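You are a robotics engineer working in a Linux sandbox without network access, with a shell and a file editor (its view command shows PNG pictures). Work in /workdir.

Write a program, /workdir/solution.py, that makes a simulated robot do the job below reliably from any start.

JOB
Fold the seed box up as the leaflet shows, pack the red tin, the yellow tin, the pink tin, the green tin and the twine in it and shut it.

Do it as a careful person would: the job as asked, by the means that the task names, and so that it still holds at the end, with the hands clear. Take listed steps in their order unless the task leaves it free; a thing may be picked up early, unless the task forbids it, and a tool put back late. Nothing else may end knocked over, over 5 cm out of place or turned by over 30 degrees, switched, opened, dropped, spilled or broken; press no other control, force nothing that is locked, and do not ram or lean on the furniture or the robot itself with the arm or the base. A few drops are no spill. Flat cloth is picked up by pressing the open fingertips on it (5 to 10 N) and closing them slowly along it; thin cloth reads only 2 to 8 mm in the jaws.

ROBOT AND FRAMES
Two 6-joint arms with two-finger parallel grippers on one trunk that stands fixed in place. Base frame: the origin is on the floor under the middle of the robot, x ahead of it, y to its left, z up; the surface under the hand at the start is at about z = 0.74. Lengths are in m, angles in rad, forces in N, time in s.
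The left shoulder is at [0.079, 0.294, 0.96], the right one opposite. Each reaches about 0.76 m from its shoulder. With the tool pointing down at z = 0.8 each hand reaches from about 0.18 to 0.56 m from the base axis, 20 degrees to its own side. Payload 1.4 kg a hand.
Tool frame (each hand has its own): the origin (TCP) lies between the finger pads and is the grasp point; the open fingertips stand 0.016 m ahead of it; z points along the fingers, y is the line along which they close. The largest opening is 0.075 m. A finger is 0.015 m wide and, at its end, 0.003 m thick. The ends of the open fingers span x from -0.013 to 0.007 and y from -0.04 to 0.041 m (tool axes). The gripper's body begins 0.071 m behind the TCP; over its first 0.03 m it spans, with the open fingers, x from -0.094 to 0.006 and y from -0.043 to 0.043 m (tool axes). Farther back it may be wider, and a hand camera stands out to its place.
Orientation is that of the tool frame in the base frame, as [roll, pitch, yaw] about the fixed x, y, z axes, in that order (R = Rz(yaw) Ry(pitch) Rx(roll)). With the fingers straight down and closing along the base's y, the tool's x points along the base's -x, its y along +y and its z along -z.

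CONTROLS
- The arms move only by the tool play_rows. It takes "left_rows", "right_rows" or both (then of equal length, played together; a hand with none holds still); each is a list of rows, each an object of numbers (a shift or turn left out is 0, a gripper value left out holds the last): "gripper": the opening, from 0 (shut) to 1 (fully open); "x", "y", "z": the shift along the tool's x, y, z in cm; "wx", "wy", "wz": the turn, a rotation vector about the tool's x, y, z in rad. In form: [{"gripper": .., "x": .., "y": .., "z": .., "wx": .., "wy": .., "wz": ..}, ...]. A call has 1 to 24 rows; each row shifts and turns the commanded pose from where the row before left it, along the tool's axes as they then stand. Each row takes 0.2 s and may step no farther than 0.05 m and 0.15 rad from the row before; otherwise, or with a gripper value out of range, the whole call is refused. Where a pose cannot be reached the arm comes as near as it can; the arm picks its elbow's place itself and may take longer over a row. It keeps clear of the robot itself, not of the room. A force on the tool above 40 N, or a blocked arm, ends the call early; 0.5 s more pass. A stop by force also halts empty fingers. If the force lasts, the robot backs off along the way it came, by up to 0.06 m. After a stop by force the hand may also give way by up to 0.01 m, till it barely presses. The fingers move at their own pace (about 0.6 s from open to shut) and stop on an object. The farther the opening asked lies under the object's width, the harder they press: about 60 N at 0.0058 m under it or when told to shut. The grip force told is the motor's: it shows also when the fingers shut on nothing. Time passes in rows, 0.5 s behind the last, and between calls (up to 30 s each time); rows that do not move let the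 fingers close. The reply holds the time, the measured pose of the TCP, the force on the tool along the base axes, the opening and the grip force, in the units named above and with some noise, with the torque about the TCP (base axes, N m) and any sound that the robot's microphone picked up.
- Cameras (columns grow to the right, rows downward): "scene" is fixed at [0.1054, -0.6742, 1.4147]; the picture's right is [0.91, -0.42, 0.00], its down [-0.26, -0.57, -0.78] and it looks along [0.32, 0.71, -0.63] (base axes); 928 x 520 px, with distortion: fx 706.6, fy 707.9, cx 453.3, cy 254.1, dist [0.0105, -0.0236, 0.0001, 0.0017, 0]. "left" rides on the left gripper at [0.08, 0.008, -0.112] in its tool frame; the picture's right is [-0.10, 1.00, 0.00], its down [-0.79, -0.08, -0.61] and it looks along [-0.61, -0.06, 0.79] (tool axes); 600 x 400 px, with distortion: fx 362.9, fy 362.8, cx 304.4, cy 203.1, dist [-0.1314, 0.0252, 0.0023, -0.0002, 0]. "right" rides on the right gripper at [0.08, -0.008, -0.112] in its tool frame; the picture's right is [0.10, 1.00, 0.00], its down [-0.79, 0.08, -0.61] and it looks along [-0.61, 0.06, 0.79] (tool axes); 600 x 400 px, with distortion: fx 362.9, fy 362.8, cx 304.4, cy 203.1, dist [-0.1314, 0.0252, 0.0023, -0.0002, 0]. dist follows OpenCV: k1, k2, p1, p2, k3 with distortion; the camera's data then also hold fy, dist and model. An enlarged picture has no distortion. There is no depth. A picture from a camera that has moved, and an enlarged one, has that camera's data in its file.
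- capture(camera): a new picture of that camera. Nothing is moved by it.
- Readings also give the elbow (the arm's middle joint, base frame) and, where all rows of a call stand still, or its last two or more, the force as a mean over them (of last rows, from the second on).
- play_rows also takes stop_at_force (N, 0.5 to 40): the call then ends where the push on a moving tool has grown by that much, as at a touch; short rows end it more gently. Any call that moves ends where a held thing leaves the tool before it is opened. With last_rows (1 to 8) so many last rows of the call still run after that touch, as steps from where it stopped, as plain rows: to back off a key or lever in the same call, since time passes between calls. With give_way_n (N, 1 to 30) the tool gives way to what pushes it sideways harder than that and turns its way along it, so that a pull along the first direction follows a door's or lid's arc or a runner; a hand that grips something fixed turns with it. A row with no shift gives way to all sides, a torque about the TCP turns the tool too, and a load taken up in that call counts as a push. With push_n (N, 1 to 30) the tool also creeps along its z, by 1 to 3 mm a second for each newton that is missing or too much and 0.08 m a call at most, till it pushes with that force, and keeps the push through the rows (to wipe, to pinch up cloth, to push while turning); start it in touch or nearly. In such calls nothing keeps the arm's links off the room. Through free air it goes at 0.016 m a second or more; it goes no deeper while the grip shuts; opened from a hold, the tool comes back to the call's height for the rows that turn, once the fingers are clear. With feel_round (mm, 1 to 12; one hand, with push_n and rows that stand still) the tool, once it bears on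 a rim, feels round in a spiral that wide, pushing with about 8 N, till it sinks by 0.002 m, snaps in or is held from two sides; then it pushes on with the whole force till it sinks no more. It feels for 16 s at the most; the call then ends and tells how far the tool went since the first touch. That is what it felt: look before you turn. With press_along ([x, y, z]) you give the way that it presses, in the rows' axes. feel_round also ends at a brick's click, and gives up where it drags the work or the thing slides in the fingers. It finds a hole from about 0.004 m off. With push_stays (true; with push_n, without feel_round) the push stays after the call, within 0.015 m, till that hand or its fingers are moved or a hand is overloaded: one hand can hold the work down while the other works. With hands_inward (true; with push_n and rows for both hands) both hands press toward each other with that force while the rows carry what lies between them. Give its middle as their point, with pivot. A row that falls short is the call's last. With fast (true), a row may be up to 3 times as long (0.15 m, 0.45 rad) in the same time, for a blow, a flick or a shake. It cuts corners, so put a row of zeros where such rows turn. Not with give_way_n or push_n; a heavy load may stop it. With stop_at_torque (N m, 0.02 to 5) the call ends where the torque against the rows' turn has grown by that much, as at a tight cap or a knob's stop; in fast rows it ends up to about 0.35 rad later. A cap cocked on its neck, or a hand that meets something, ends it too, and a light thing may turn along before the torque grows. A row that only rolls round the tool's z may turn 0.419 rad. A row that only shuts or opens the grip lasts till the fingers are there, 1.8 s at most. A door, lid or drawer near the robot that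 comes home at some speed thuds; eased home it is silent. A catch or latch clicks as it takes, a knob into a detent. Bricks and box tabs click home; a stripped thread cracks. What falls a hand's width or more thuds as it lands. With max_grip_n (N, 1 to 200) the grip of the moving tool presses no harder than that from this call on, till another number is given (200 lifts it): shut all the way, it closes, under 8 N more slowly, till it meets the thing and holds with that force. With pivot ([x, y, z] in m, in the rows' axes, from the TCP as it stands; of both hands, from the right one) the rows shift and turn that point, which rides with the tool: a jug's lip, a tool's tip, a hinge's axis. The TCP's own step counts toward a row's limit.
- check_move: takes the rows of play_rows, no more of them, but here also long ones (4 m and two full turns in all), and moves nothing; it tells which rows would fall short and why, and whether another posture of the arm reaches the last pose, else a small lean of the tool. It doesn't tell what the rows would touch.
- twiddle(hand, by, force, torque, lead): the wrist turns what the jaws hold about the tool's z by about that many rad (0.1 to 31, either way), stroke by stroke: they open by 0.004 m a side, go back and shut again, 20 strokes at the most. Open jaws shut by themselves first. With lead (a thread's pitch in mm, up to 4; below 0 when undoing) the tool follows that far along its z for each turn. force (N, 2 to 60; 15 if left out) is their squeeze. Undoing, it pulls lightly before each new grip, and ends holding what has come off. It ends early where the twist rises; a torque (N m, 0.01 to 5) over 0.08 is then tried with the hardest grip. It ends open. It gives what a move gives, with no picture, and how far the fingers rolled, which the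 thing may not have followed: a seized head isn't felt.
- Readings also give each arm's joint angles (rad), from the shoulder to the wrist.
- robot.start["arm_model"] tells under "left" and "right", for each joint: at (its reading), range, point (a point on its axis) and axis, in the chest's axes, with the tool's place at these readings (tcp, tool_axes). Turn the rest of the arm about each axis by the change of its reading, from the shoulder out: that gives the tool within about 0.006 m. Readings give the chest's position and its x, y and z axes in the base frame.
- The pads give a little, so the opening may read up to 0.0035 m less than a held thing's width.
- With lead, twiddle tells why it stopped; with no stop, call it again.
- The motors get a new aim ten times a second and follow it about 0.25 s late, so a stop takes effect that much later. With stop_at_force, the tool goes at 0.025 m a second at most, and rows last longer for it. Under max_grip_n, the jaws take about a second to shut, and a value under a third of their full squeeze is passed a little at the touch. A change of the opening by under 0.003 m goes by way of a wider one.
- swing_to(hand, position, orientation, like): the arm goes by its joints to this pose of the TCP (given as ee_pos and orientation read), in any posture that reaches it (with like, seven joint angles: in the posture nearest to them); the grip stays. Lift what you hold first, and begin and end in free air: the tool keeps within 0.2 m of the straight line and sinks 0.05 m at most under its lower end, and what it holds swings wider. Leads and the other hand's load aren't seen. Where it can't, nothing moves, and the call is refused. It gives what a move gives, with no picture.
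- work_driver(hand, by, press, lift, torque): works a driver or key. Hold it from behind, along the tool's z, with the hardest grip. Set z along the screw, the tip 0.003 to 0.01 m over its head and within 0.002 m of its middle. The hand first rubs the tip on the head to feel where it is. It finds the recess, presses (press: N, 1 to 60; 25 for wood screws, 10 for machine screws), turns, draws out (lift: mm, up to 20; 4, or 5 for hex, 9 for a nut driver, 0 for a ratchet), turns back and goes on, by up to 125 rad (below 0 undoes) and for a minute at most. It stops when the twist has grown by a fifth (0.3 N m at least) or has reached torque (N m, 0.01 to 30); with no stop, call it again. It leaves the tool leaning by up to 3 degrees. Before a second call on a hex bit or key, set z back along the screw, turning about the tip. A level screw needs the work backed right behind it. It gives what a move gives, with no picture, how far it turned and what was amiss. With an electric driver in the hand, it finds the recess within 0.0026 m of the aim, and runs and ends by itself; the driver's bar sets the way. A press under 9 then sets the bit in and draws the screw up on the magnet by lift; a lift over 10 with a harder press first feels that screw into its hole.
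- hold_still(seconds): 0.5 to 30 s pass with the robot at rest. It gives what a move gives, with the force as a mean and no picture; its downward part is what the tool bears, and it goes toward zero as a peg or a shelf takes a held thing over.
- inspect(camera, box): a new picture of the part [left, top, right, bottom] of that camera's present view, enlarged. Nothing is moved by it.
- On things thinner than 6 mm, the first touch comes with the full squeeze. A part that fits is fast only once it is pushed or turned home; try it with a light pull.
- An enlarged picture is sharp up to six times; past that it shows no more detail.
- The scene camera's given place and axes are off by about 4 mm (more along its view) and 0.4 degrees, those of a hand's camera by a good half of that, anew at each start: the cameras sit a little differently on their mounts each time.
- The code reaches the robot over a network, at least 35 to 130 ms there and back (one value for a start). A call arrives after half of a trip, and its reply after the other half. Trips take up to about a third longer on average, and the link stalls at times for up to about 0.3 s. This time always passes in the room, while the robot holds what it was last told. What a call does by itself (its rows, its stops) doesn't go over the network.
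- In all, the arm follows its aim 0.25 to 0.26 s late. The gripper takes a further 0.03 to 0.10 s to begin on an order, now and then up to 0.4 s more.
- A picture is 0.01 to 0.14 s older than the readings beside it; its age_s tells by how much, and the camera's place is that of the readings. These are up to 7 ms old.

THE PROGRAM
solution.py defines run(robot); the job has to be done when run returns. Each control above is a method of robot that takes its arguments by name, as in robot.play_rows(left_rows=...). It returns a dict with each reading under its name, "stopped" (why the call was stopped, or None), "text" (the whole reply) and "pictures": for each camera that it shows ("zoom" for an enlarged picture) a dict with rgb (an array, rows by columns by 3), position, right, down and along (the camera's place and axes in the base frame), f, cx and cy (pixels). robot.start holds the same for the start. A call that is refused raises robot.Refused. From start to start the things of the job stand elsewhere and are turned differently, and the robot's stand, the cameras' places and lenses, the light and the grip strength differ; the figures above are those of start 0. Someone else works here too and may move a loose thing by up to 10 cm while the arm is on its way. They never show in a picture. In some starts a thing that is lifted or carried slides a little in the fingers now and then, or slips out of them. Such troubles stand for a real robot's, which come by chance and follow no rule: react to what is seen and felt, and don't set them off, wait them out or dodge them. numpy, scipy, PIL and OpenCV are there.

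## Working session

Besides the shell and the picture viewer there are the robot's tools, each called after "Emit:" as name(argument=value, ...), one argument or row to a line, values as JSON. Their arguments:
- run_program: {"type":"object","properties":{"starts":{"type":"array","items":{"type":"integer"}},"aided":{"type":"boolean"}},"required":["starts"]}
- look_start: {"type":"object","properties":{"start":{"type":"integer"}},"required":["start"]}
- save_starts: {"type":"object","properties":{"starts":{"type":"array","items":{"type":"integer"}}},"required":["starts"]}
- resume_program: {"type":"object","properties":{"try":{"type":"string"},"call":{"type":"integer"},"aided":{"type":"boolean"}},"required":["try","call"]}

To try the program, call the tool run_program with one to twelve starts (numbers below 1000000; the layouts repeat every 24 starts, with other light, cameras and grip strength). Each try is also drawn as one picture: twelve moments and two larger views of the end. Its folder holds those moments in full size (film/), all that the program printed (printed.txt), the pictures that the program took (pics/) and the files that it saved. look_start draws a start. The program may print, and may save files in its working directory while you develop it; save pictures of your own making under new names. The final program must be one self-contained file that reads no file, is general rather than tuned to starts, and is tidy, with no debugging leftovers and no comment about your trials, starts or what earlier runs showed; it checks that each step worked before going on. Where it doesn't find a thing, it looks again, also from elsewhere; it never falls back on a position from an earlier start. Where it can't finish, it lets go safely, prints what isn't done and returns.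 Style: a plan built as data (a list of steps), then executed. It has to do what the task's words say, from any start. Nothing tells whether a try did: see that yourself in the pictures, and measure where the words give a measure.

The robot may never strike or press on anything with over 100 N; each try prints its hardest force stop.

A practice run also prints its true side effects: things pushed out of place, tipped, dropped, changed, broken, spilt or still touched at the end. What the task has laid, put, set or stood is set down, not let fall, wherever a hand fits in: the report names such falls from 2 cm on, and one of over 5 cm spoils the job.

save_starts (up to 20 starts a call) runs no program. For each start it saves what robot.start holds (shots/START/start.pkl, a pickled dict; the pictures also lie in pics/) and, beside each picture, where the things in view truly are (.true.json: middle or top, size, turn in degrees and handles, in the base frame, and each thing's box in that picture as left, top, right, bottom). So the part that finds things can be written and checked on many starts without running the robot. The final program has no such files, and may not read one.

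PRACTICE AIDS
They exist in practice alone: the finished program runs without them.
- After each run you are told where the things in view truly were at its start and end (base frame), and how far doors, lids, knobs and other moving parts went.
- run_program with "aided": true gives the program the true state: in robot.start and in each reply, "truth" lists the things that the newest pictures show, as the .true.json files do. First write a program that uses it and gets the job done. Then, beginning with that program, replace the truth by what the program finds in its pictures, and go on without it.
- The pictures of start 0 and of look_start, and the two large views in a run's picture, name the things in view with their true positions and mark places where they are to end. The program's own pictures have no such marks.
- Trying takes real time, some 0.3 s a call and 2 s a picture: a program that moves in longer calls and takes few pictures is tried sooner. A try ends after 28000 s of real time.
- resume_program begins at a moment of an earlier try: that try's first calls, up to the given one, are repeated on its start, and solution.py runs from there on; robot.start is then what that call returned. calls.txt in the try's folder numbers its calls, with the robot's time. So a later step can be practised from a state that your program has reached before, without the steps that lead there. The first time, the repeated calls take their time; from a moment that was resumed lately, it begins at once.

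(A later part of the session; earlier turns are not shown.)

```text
start 15: the program ran to its end; ended at 2097 s after 1148 calls; force stops 0; side effects: none; picture: runs/068_start15/film.png
truly, at the start (base frame, m): seed box middle [0.333, 0.109, 0.742], turned 176.0 degrees; red tin middle [0.552, -0.148, 0.755], turned 123.0 degrees; seed box inside top [0.333, 0.107, 0.743], turned 176.0 degrees; yellow tin middle [0.582, -0.089, 0.755], turned 140.0 degrees; pink tin middle [0.612, -0.031, 0.755], turned 157.0 degrees; green tin middle [0.642, 0.028, 0.755], turned 174.0 degrees; twine middle [0.672, 0.087, 0.756], turned 63.0 degrees; seed box front wall middle [0.341, 0.211, 0.742], turned to -0.0 degrees (shut 90.0, open 0.0); seed box right side middle [0.211, 0.118, 0.742], turned to 0.0 degrees (shut 90.0, open 0.0); seed box back wall middle [0.325, 0.007, 0.742], turned to 0.1 degrees (shut 90.0, open 0.0); seed box wall top middle [0.343, 0.239, 0.742], turned to 0.0 degrees (shut 90.0, open 0.0); seed box left side middle [0.455, 0.099, 0.742], turned to -0.0 degrees (shut 90.0, open 0.0); seed box right front ear middle [0.219, 0.22, 0.742], turned to -0.0 degrees (shut 90.0, open 0.0); seed box right back ear middle [0.204, 0.016, 0.741], turned to 0.0 degrees (shut 90.0, open 0.0); seed box inner wall middle [0.345, 0.268, 0.742], turned to 0.0 degrees (shut 90.0, open 0.0); seed box left front ear middle [0.463, 0.202, 0.742], turned to -0.0 degrees (shut 90.0, open 0.0)
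truly, at the end (base frame, m): seed box middle [0.371, 0.2, 0.741], turned -164.0 degrees; red tin middle [0.552, -0.148, 0.755], turned 123.0 degrees; seed box inside top [0.371, 0.199, 0.743], turned -164.0 degrees; yellow tin middle [0.582, -0.089, 0.755], turned 140.0 degrees; pink tin middle [0.612, -0.031, 0.755], turned 157.0 degrees; green tin middle [0.642, 0.028, 0.755], turned 174.0 degrees; twine middle [0.672, 0.087, 0.756], turned 63.0 degrees; red sock middle [0.264, -0.469, 0.767]; red sock middle [0.397, -0.465, 0.765]; dark wooden tray middle [0.328, -0.465, 0.76], turned -90.0 degrees; hand towel middle [0.341, -0.266, 0.76]; seed box wall top middle [0.351, 0.271, 0.793], turned to 85.9 degrees (shut 90.0, open 0.0); seed box inner wall middle [0.352, 0.268, 0.768], turned to 93.3 degrees (shut 90.0, open 0.0); green t-shirt middle [0.561, 0.44, 0.779]; seed box right side middle [0.277, 0.174, 0.767], turned to 89.0 degrees (shut 90.0, open 0.0); seed box left side middle [0.464, 0.227, 0.767], turned to 89.0 degrees (shut 90.0, open 0.0)
truly, parts that move: seed box front wall turns from 90 (shut) to 0 (open) degrees: -0 at the start, -2.4 to 92.4 on the way, 89.4 at the end; seed box right side turns from 90 (shut) to 0 (open) degrees: 0 at the start, 0 to 139.4 on the way, 89 at the end; seed box back wall turns from 90 (shut) to 0 (open) degrees: 0.1 at the start, -0.9 to 8.5 on the way, 0 at the end; seed box wall top turns from 90 (shut) to 0 (open) degrees: 0 at the start, -0.9 to 88.2 on the way, 85.9 at the end; seed box left side turns from 90 (shut) to 0 (open) degrees: -0 at the start, -0 to 132.8 on the way, 89 at the end; seed box right front ear turns from 90 (shut) to 0 (open) degrees: -0 at the start, -6.7 to 152.4 on the way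, 89.6 at the end; seed box right back ear turns from 90 (shut) to 0 (open) degrees: 0 at the start, -6.8 to 150.4 on the way, 87.2 at the end; seed box inner wall turns from 90 (shut) to 0 (open) degrees: 0 at the start, -0.1 to 123.9 on the way, 93.3 at the end
far wing up: stopped in row 3 (left hand): the arm was blocked (hand on something outside); the commanded pose is now the measured one
far wing up: stopped in row 2 (left hand): the arm was blocked; the commanded pose is now the measured one
far wing up: the far wing does not come up
far wing up: the far wing does not come up
far wing up: the far wing does not come up
far wing up: the far wing does not come up
Not done: far wing up; slide the box to where its flap can be folded; lid flap up; pack the red tin; pack the yellow tin; pack the pink tin; pack the green tin; pack the twine; lid over and flap tucked in

start 16: the program ran to its end; ended at 1528 s after 792 calls; force stops 1, the hardest at 45 N; side effects: none; picture: runs/068_start16/film.png
truly, at the start (base frame, m): seed box middle [0.305, 0.086, 0.741], turned 162.0 degrees; red tin middle [0.593, 0.016, 0.755], turned -23.0 degrees; seed box inside top [0.304, 0.085, 0.743], turned 162.0 degrees; yellow tin middle [0.602, -0.049, 0.755], turned -6.0 degrees; pink tin middle [0.61, -0.115, 0.755], turned 11.0 degrees; green tin middle [0.619, -0.18, 0.755], turned 28.0 degrees; twine middle [0.627, -0.245, 0.756], turned -83.0 degrees; seed box front wall middle [0.337, 0.184, 0.741], turned to -0.0 degrees (shut 90.0, open 0.0); seed box left side middle [0.421, 0.049, 0.741], turned to -0.0 degrees (shut 90.0, open 0.0); seed box back wall middle [0.273, -0.011, 0.741], turned to -0.0 degrees (shut 90.0, open 0.0); seed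 box wall top middle [0.346, 0.211, 0.741], turned to 0.0 degrees (shut 90.0, open 0.0); seed box left lid wing middle [0.348, -0.141, 0.741], turned to 0.0 degrees (shut 90.0, open 0.0); seed box lid middle [0.243, -0.103, 0.741], turned to -0.0 degrees (shut 90.0, open 0.0); seed box right side middle [0.189, 0.124, 0.741], turned to -0.0 degrees (shut 90.0, open 0.0); hand towel middle [0.34, -0.267, 0.76]; seed box left front ear middle [0.453, 0.146, 0.741], turned to -0.0 degrees (shut 90.0, open 0.0)
truly, at the end (base frame, m): seed box middle [0.372, 0.143, 0.741], turned 179.0 degrees; red sock middle [0.264, -0.469, 0.767]; red sock middle [0.397, -0.465, 0.765]; dark wooden tray middle [0.328, -0.465, 0.76], turned -90.0 degrees; hand towel middle [0.34, -0.266, 0.76]; seed box wall top middle [0.373, 0.217, 0.793], turned to 87.2 degrees (shut 90.0, open 0.0); seed box front wall middle [0.373, 0.22, 0.767], turned to 89.4 degrees (shut 90.0, open 0.0); seed box inner wall middle [0.373, 0.213, 0.768], turned to 92.2 degrees (shut 90.0, open 0.0); green t-shirt middle [0.56, 0.44, 0.779]; folded grey t-shirt middle [0.623, -0.435, 0.771], turned -89.0 degrees; folded blue t-shirt middle [0.633, -0.431, 0.75], turned -91.0 degrees; seed box right side middle [0.275, 0.145, 0.767], turned to 89.5 degrees (shut 90.0, open 0.0); seed box right lid wing middle [0.284, 0.141, 0.771], turned to 101.9 degrees (shut 90.0, open 0.0); seed box lid middle [0.372, 0.136, 0.791], turned to 93.8 degrees (shut 90.0, open 0.0)
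truly, parts that move: seed box front wall turns from 90 (shut) to 0 (open) degrees: -0 at the start, -0.2 to 92 on the way, 89.4 at the end; seed box left side turns from 90 (shut) to 0 (open) degrees: -0 at the start, -0 to 138.3 on the way, 89.5 at the end; seed box back wall turns from 90 (shut) to 0 (open) degrees: -0 at the start, -1.1 to 90.5 on the way, 87.7 at the end; seed box wall top turns from 90 (shut) to 0 (open) degrees: 0 at the start, -0.2 to 88.6 on the way, 87.2 at the end; seed box left lid wing turns from 90 (shut) to 0 (open) degrees: 0 at the start, 0 to 172 on the way, 102.7 at the end; seed box lid turns from 90 (shut) to 0 (open) degrees: -0 at the start, -0.1 to 93.8 on the way, 93.8 at the end; seed box right side turns from 90 (shut) to 0 (open) degrees: -0 at the start, -0 to 135.5 on the way, 89.5 at the end; seed box left front ear turns from 90 (shut) to 0 (open) degrees: -0 at the start, -5.3 to 151.2 on the way, 89.6 at the end
inner wall rolled over the ears: stopped in row 2 (left hand): the force on the tool passed its limit at 45 N (the readings are from after the stop); the commanded pose is now the measured one
far wing up: stopped in row 4 (right hand): the arm was blocked (hand on something outside); the commanded pose is now the measured one
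The box is folded, packed and shut.

start 17: the program ran to its end; ended at 931 s after 476 calls; force stops 0; side effects: none; picture: runs/068_start17/film.png
truly, at the start (base frame, m): seed box middle [0.276, 0.063, 0.741], turned -171.0 degrees; red tin middle [0.526, -0.169, 0.755], turned 148.0 degrees; seed box inside top [0.276, 0.062, 0.743], turned -171.0 degrees; yellow tin middle [0.528, -0.104, 0.755], turned 165.0 degrees; pink tin middle [0.531, -0.038, 0.755], turned -178.0 degrees; green tin middle [0.533, 0.028, 0.755], turned -161.0 degrees; twine middle [0.536, 0.094, 0.756], turned 88.0 degrees; seed box lid middle [0.308, -0.133, 0.741], turned to 0.0 degrees (shut 90.0, open 0.0); seed box lid flap middle [0.323, -0.224, 0.741], turned to 0.0 degrees (shut 90.0, open 0.0); seed box left lid wing middle [0.419, -0.118, 0.741], turned to 0.0 degrees (shut 90.0, open 0.0); hand towel middle [0.34, -0.317, 0.76]; seed box back wall middle [0.292, -0.037, 0.741], turned to -0.0 degrees (shut 90.0, open 0.0); seed box right lid wing middle [0.199, -0.154, 0.741], turned to 0.0 degrees (shut 90.0, open 0.0); seed box left back ear middle [0.413, -0.017, 0.741], turned to 0.0 degrees (shut 90.0, open 0.0); seed box front wall middle [0.259, 0.164, 0.741], turned to -0.0 degrees (shut 90.0, open 0.0); seed box wall top middle [0.255, 0.193, 0.741], turned to -0.0 degrees (shut 90.0, open 0.0)
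truly, at the end (base frame, m): seed box middle [0.374, 0.083, 0.742], turned 171.0 degrees; red tin middle [0.547, -0.168, 0.755], turned 152.0 degrees; seed box inside top [0.374, 0.081, 0.743], turned 171.0 degrees; yellow tin middle [0.545, -0.102, 0.755], turned 169.0 degrees; pink tin middle [0.543, -0.036, 0.755], turned -174.0 degrees; green tin middle [0.541, 0.03, 0.755], turned -157.0 degrees; twine middle [0.539, 0.096, 0.756], turned 92.0 degrees; red sock middle [0.264, -0.519, 0.767]; red sock middle [0.397, -0.515, 0.765]; dark wooden tray middle [0.328, -0.515, 0.76], turned -90.0 degrees; hand towel middle [0.34, -0.316, 0.76]; seed box lid flap middle [0.329, -0.206, 0.742], turned to 0.1 degrees (shut 90.0, open 0.0); green t-shirt middle [0.56, 0.391, 0.779]; folded grey t-shirt middle [0.623, -0.485, 0.771], turned -89.0 degrees; seed box wall top middle [0.385, 0.155, 0.793], turned to 88.9 degrees (shut 90.0, open 0.0); folded blue t-shirt middle [0.633, -0.481, 0.75], turned -91.0 degrees
truly, parts that move: seed box lid turns from 90 (shut) to 0 (open) degrees: 0 at the start, -0.1 to 1.9 on the way, 0.2 at the end; seed box lid flap turns from 90 (shut) to 0 (open) degrees: 0 at the start, 0 to 0.1 on the way, 0.1 at the end; seed box left lid wing turns from 90 (shut) to 0 (open) degrees: 0 at the start, 0 to 0.2 on the way, 0.2 at the end; seed box back wall turns from 90 (shut) to 0 (open) degrees: -0 at the start, -2.7 to 4.5 on the way, -0 at the end; seed box right lid wing turns from 90 (shut) to 0 (open) degrees: 0 at the start, 0 to 0.2 on the way, 0.2 at the end; seed box left back ear turns from 90 (shut) to 0 (open) degrees: 0 at the start, -0.7 to 150.7 on the way, 88.4 at the end; seed box front wall turns from 90 (shut) to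 0 (open) degrees: -0 at the start, -3.6 to 91.8 on the way, 89.4 at the end; seed box wall top turns from 90 (shut) to 0 (open) degrees: -0 at the start, -0.6 to 89.3 on the way, 88.9 at the end
far back ear in: the hands cannot get at the box where it lies
near wing up: the hands cannot get at the box where it lies
near wing up: the hands cannot get at the box where it lies
near wing up: the hands cannot get at the box where it lies
near wing up: left hand out of reach, approached as far as the arm can: row 3 (row 3: the arm would meet the robot's body; short by 0.009 m and 0.017 rad)
near wing up: the hands cannot get at the box where it lies
near wing up: the hands cannot get at the box where it lies
Not done: near wing up; slide the box to where its far wing can be folded; far wing up; slide the box to where its flap can be folded; lid flap up; pack the red tin; pack the yellow tin; pack the pink tin; pack the green tin; pack the twine; lid over and flap tucked in

start 18: the program ran to its end; ended at 1626 s after 845 calls; force stops 0; side effects: none; picture: runs/068_start18/film.png
truly, at the start (base frame, m): seed box middle [0.268, 0.182, 0.741], turned 175.0 degrees; red tin middle [0.623, 0.134, 0.755], turned -51.0 degrees; seed box inside top [0.268, 0.181, 0.743], turned 175.0 degrees; yellow tin middle [0.599, 0.072, 0.755], turned -34.0 degrees; pink tin middle [0.576, 0.011, 0.755], turned -17.0 degrees; green tin middle [0.552, -0.051, 0.755], turned 0.0 degrees; twine middle [0.528, -0.113, 0.756], turned -111.0 degrees; red sock middle [0.397, -0.415, 0.765]; dark wooden tray middle [0.328, -0.415, 0.76], turned -90.0 degrees; red sock middle [0.264, -0.419, 0.767]; seed box left side middle [0.39, 0.173, 0.741], turned to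 0.0 degrees (shut 90.0, open 0.0); seed box left front ear middle [0.398, 0.275, 0.741], turned to -0.0 degrees (shut 90.0, open 0.0); seed box front wall middle [0.276, 0.284, 0.741], turned to -0.0 degrees (shut 90.0, open 0.0); seed box wall top middle [0.279, 0.313, 0.741], turned to -0.0 degrees (shut 90.0, open 0.0); seed box left back ear middle [0.382, 0.071, 0.741], turned to 0.0 degrees (shut 90.0, open 0.0); seed box back wall middle [0.26, 0.08, 0.741], turned to -0.0 degrees (shut 90.0, open 0.0)
truly, at the end (base frame, m): seed box middle [0.37, 0.234, 0.741], turned -177.0 degrees; red sock middle [0.264, -0.419, 0.767]; dark wooden tray middle [0.328, -0.415, 0.76], turned -90.0 degrees; red sock middle [0.397, -0.415, 0.765]; seed box wall top middle [0.365, 0.307, 0.793], turned to 88.2 degrees (shut 90.0, open 0.0); seed box front wall middle [0.365, 0.311, 0.767], turned to 89.5 degrees (shut 90.0, open 0.0); seed box inner wall middle [0.366, 0.304, 0.768], turned to 91.3 degrees (shut 90.0, open 0.0); seed box lid flap middle [0.366, 0.299, 0.768], turned to 85.9 degrees (shut 90.0, open 0.0); hand towel middle [0.34, -0.216, 0.76]; seed box lid middle [0.37, 0.227, 0.791], turned to 93.5 degrees (shut 90.0, open 0.0); seed box right lid wing middle [0.282, 0.225, 0.772], turned to 102.5 degrees (shut 90.0, open 0.0); seed box right side middle [0.273, 0.229, 0.767], turned to 89.5 degrees (shut 90.0, open 0.0); green t-shirt middle [0.56, 0.49, 0.779]; seed box left side middle [0.466, 0.239, 0.767], turned to 89.5 degrees (shut 90.0, open 0.0); folded grey t-shirt middle [0.623, -0.384, 0.771], turned -89.0 degrees; seed box back wall middle [0.374, 0.156, 0.767], turned to 87.7 degrees (shut 90.0, open 0.0)
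truly, parts that move: seed box left side turns from 90 (shut) to 0 (open) degrees: 0 at the start, 0 to 139.8 on the way, 89.5 at the end; seed box left front ear turns from 90 (shut) to 0 (open) degrees: -0 at the start, -7.5 to 152.1 on the way, 89.6 at the end; seed box front wall turns from 90 (shut) to 0 (open) degrees: -0 at the start, -0.2 to 91.6 on the way, 89.5 at the end; seed box wall top turns from 90 (shut) to 0 (open) degrees: -0 at the start, -0 to 89.4 on the way, 88.2 at the end; seed box left back ear turns from 90 (shut) to 0 (open) degrees: 0 at the start, -7.8 to 150.7 on the way, 89.6 at the end; seed box back wall turns from 90 (shut) to 0 (open) degrees: -0 at the start, -1 to 90.5 on the way, 87.7 at the end; seed box lid turns from 90 (shut) to 0 (open) degrees: -0 at the start, -0.1 to 93.5 on the way, 93.5 at the end; seed box right back ear turns from 90 (shut) to 0 (open) degrees: 0 at the start, 0 to 151.5 on the way, 89.5 at the end
far side up: the box has shifted
near wing up: the hands cannot get at the box where it lies
far wing up: stopped in row 4 (left hand): the arm was blocked (hand on something outside); the commanded pose is now the measured one
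pack the green tin: the box has shifted
The box is folded, packed and shut.

start 19: the program ran to its end; ended at 508 s after 321 calls; force stops 0; side effects: none; picture: runs/068_start19/film.png
truly, at the start (base frame, m): seed box middle [0.335, 0.067, 0.741], turned -167.0 degrees; red tin middle [0.59, -0.151, 0.755], turned 146.0 degrees; seed box inside top [0.335, 0.066, 0.743], turned -167.0 degrees; yellow tin middle [0.595, -0.085, 0.755], turned 163.0 degrees; pink tin middle [0.599, -0.019, 0.755], turned -180.0 degrees; green tin middle [0.604, 0.047, 0.755], turned -163.0 degrees; twine middle [0.608, 0.113, 0.756], turned 86.0 degrees; seed box front wall middle [0.312, 0.167, 0.741], turned to -0.0 degrees (shut 90.0, open 0.0); seed box lid middle [0.379, -0.127, 0.741], turned to 0.0 degrees (shut 90.0, open 0.0); seed box lid flap middle [0.399, -0.217, 0.741], turned to 0.0 degrees (shut 90.0, open 0.0); seed box wall top middle [0.306, 0.195, 0.741], turned to -0.0 degrees (shut 90.0, open 0.0); seed box right lid wing middle [0.271, -0.155, 0.741], turned to 0.0 degrees (shut 90.0, open 0.0); seed box inner wall middle [0.3, 0.223, 0.741], turned to -0.0 degrees (shut 90.0, open 0.0); seed box right front ear middle [0.193, 0.14, 0.741], turned to -0.0 degrees (shut 90.0, open 0.0); seed box left front ear middle [0.431, 0.194, 0.741], turned to -0.0 degrees (shut 90.0, open 0.0); seed box right side middle [0.216, 0.04, 0.741], turned to 0.0 degrees (shut 90.0, open 0.0)
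truly, at the end (base frame, m): seed box middle [0.335, 0.067, 0.741], turned -167.0 degrees; red tin middle [0.59, -0.151, 0.755], turned 146.0 degrees; seed box inside top [0.335, 0.066, 0.743], turned -167.0 degrees; yellow tin middle [0.595, -0.085, 0.755], turned 163.0 degrees; pink tin middle [0.599, -0.019, 0.755], turned -180.0 degrees; green tin middle [0.604, 0.047, 0.755], turned -163.0 degrees; hand towel middle [0.34, -0.367, 0.76]; red sock middle [0.264, -0.569, 0.767]; red sock middle [0.397, -0.565, 0.765]; dark wooden tray middle [0.328, -0.565, 0.76], turned -90.0 degrees; seed box lid flap middle [0.399, -0.217, 0.741], turned to 0.0 degrees (shut 90.0, open 0.0); seed box inner wall middle [0.3, 0.223, 0.741], turned to -0.0 degrees (shut 90.0, open 0.0); seed box wall top middle [0.306, 0.195, 0.741], turned to -0.0 degrees (shut 90.0, open 0.0); green t-shirt middle [0.56, 0.34, 0.779]; seed box right lid wing middle [0.271, -0.155, 0.741], turned to 0.0 degrees (shut 90.0, open 0.0); seed box front wall middle [0.312, 0.167, 0.741], turned to -0.0 degrees (shut 90.0, open 0.0)
truly, parts that move: seed box front wall turns from 90 (shut) to 0 (open) degrees: -0 at the start, -0 to -0 on the way, -0 at the end; seed box lid turns from 90 (shut) to 0 (open) degrees: 0 at the start, 0 to 0 on the way, 0 at the end; seed box lid flap turns from 90 (shut) to 0 (open) degrees: 0 at the start, 0 to 0 on the way, 0 at the end; seed box wall top turns from 90 (shut) to 0 (open) degrees: -0 at the start, -0 to -0 on the way, -0 at the end; seed box right lid wing turns from 90 (shut) to 0 (open) degrees: 0 at the start, 0 to 0 on the way, 0 at the end; seed box inner wall turns from 90 (shut) to 0 (open) degrees: -0 at the start, -0 to -0 on the way,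 -0 at the end; seed box right front ear turns from 90 (shut) to 0 (open) degrees: -0 at the start, -0 to -0 on the way, -0 at the end; seed box left front ear turns from 90 (shut) to 0 (open) degrees: -0 at the start, -0 to -0 on the way, -0 at the end
find the flat box and the goods: too few pictures show the flat box
find the flat box and the goods: too few pictures show the flat box
find the flat box and the goods: too few pictures show the flat box
find the flat box and the goods: too few pictures show the flat box
find the flat box and the goods: too few pictures show the flat box
find the flat box and the goods: too few pictures show the flat box
Not done: find the flat box and the goods; far side up; slide the box to where its walls can be folded; near side up; far front ear in; near front ear in; far back ear in; near back ear in; front wall up; inner wall rolled over the ears; near wing up; slide the box to where its far wing can be folded; far wing up; slide the box to where its flap can be folded; lid flap up; pack the red tin; pack the yellow tin; pack the pink tin; pack the green tin; pack the twine; lid over and flap tucked in

start 20: the program ran to its end; ended at 1035 s after 518 calls; force stops 0; side effects: none; picture: runs/068_start20/film.png
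truly, at the start (base frame, m): seed box middle [0.307, 0.061, 0.741], turned 154.0 degrees; red tin middle [0.632, 0.058, 0.755], turned -50.0 degrees; seed box inside top [0.306, 0.06, 0.743], turned 154.0 degrees; yellow tin middle [0.609, -0.004, 0.755], turned -33.0 degrees; pink tin middle [0.586, -0.066, 0.755], turned -16.0 degrees; green tin middle [0.563, -0.128, 0.755], turned 1.0 degrees; twine middle [0.541, -0.19, 0.756], turned -110.0 degrees; seed box wall top middle [0.365, 0.179, 0.741], turned to -0.0 degrees (shut 90.0, open 0.0); seed box front wall middle [0.352, 0.153, 0.741], turned to -0.0 degrees (shut 90.0, open 0.0); seed box inner wall middle [0.377, 0.204, 0.741], turned to -0.0 degrees (shut 90.0, open 0.0); seed box right front ear middle [0.243, 0.207, 0.741], turned to -0.0 degrees (shut 90.0, open 0.0); seed box left front ear middle [0.462, 0.099, 0.741], turned to -0.0 degrees (shut 90.0, open 0.0); red sock middle [0.264, -0.569, 0.767]; dark wooden tray middle [0.328, -0.565, 0.76], turned -90.0 degrees; hand towel middle [0.34, -0.367, 0.76]; seed box right side middle [0.197, 0.115, 0.741], turned to 0.0 degrees (shut 90.0, open 0.0)
truly, at the end (base frame, m): seed box middle [0.391, 0.034, 0.742], turned 168.0 degrees; red tin middle [0.632, 0.058, 0.755], turned -50.0 degrees; seed box inside top [0.391, 0.032, 0.743], turned 168.0 degrees; yellow tin middle [0.609, -0.004, 0.755], turned -33.0 degrees; pink tin middle [0.586, -0.066, 0.755], turned -16.0 degrees; green tin middle [0.563, -0.128, 0.755], turned 1.0 degrees; twine middle [0.541, -0.19, 0.756], turned -110.0 degrees; hand towel middle [0.34, -0.367, 0.76]; red sock middle [0.264, -0.569, 0.767]; red sock middle [0.397, -0.565, 0.765]; dark wooden tray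 middle [0.328, -0.565, 0.76], turned -90.0 degrees; seed box lid flap middle [0.332, -0.252, 0.742], turned to 0.3 degrees (shut 90.0, open 0.0); green t-shirt middle [0.56, 0.341, 0.779]; seed box lid middle [0.35, -0.161, 0.741], turned to 0.0 degrees (shut 90.0, open 0.0); seed box left lid wing middle [0.459, -0.187, 0.742], turned to 0.3 degrees (shut 90.0, open 0.0); seed box right lid wing middle [0.241, -0.142, 0.745], turned to 9.9 degrees (shut 90.0, open 0.0)
truly, parts that move: seed box wall top turns from 90 (shut) to 0 (open) degrees: -0 at the start, -0.2 to 87.5 on the way, 87.4 at the end; seed box front wall turns from 90 (shut) to 0 (open) degrees: -0 at the start, -3.2 to 92.2 on the way, 89.4 at the end; seed box inner wall turns from 90 (shut) to 0 (open) degrees: -0 at the start, -0.2 to 123.7 on the way, 91.8 at the end; seed box right front ear turns from 90 (shut) to 0 (open) degrees: -0 at the start, -6.7 to 152 on the way, 89.6 at the end; seed box left front ear turns from 90 (shut) to 0 (open) degrees: -0 at the start, -0 to 151.8 on the way, 89.6 at the end; seed box right side turns from 90 (shut) to 0 (open) degrees: 0 at the start, 0 to 139.2 on the way, 89.1 at the end; seed box back wall turns from 90 (shut) to 0 (open) degrees: -0 at the start, -2.7 to 0.3 on the way, -0 at the end; seed box left side turns from 90 (shut) to 0 (open) degrees: 0 at the start, 0 to 133.4 on the way, 90.6 at the end
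far side up: a pose is out of the left arm's reach
near wing up: no free way back to the work
near wing up: right hand out of reach, approached as far as the arm can: row 2 (row 2: the arm would meet the robot's body; short by 0.007 m and 0.035 rad)
near wing up: the hands cannot get at the box where it lies
near wing up: the hands cannot get at the box where it lies
near wing up: the hands cannot get at the box where it lies
near wing up: right hand out of reach, approached as far as the arm can: row 2 (row 2: the arm would meet the robot's body; short by 0.005 m and 0.035 rad)
Not done: near wing up; slide the box to where its far wing can be folded; far wing up; slide the box to where its flap can be folded; lid flap up; pack the red tin; pack the yellow tin; pack the pink tin; pack the green tin; pack the twine; lid over and flap tucked in

start 21: the program ran to its end; ended at 1291 s after 711 calls; force stops 1, the hardest at 40 N; side effects: none; picture: runs/068_start21/film.png
truly, at the start (base frame, m): seed box middle [0.361, 0.164, 0.741], turned 165.0 degrees; red tin middle [0.595, -0.103, 0.755], turned 152.0 degrees; seed box inside top [0.36, 0.163, 0.743], turned 165.0 degrees; yellow tin middle [0.593, -0.037, 0.755], turned 169.0 degrees; pink tin middle [0.591, 0.029, 0.755], turned -174.0 degrees; green tin middle [0.589, 0.095, 0.755], turned -157.0 degrees; twine middle [0.586, 0.16, 0.756], turned 92.0 degrees; red sock middle [0.314, -0.469, 0.767]; dark wooden tray middle [0.378, -0.465, 0.76], turned -90.0 degrees; red sock middle [0.447, -0.465, 0.765]; seed box right side middle [0.243, 0.196, 0.741], turned to 0.0 degrees (shut 90.0, open 0.0); hand towel middle [0.39, -0.267, 0.76]; seed box right back ear middle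 [0.217, 0.097, 0.741], turned to 0.0 degrees (shut 90.0, open 0.0); seed box right front ear middle [0.269, 0.295, 0.741], turned to -0.0 degrees (shut 90.0, open 0.0); seed box back wall middle [0.335, 0.065, 0.741], turned to -0.0 degrees (shut 90.0, open 0.0); seed box front wall middle [0.387, 0.263, 0.741], turned to -0.0 degrees (shut 90.0, open 0.0)
truly, at the end (base frame, m): red sock middle [0.314, -0.469, 0.767]; dark wooden tray middle [0.378, -0.465, 0.76], turned -90.0 degrees; red sock middle [0.447, -0.465, 0.765]; hand towel middle [0.39, -0.266, 0.76]; seed box wall top middle [0.372, 0.202, 0.793], turned to 87.0 degrees (shut 90.0, open 0.0); seed box front wall middle [0.372, 0.206, 0.767], turned to 89.4 degrees (shut 90.0, open 0.0); seed box inner wall middle [0.372, 0.199, 0.768], turned to 92.2 degrees (shut 90.0, open 0.0); seed box lid flap middle [0.372, 0.194, 0.766], turned to 85.4 degrees (shut 90.0, open 0.0); green t-shirt middle [0.61, 0.44, 0.779]; folded grey t-shirt middle [0.673, -0.435, 0.771], turned -89.0 degrees; seed box right side middle [0.276, 0.128, 0.767], turned to 89.6 degrees (shut 90.0, open 0.0); seed box right lid wing middle [0.285, 0.124, 0.771], turned to 102.7 degrees (shut 90.0, open 0.0); seed box lid middle [0.373, 0.122, 0.79], turned to 94.4 degrees (shut 90.0, open 0.0)
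truly, parts that move: seed box right side turns from 90 (shut) to 0 (open) degrees: 0 at the start, 0 to 132.3 on the way, 89.6 at the end; seed box right back ear turns from 90 (shut) to 0 (open) degrees: 0 at the start, 0 to 150.5 on the way, 89.6 at the end; seed box right front ear turns from 90 (shut) to 0 (open) degrees: -0 at the start, -0 to 151.9 on the way, 89.6 at the end; seed box back wall turns from 90 (shut) to 0 (open) degrees: -0 at the start, -0.6 to 90.6 on the way, 87.7 at the end; seed box front wall turns from 90 (shut) to 0 (open) degrees: -0 at the start, -0.1 to 92.2 on the way, 89.4 at the end; seed box lid turns from 90 (shut) to 0 (open) degrees: -0 at the start, -0.7 to 94.4 on the way, 94.4 at the end; seed box right lid wing turns from 90 (shut) to 0 (open) degrees: 0 at the start, 0 to 172 on the way, 102.7 at the end; seed box left back ear turns from 90 (shut) to 0 (open) degrees: 0 at the start, -9.9 to 151.6 on the way, 89.6 at the end
near wing up: stopped in row 2 (right hand): the force on the tool passed its limit at 40 N (the readings are from after the stop); the commanded pose is now the measured one
far wing up: stopped in row 4 (right hand): the arm was blocked (hand on something outside); the commanded pose is now the measured one
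The box is folded, packed and shut.
```

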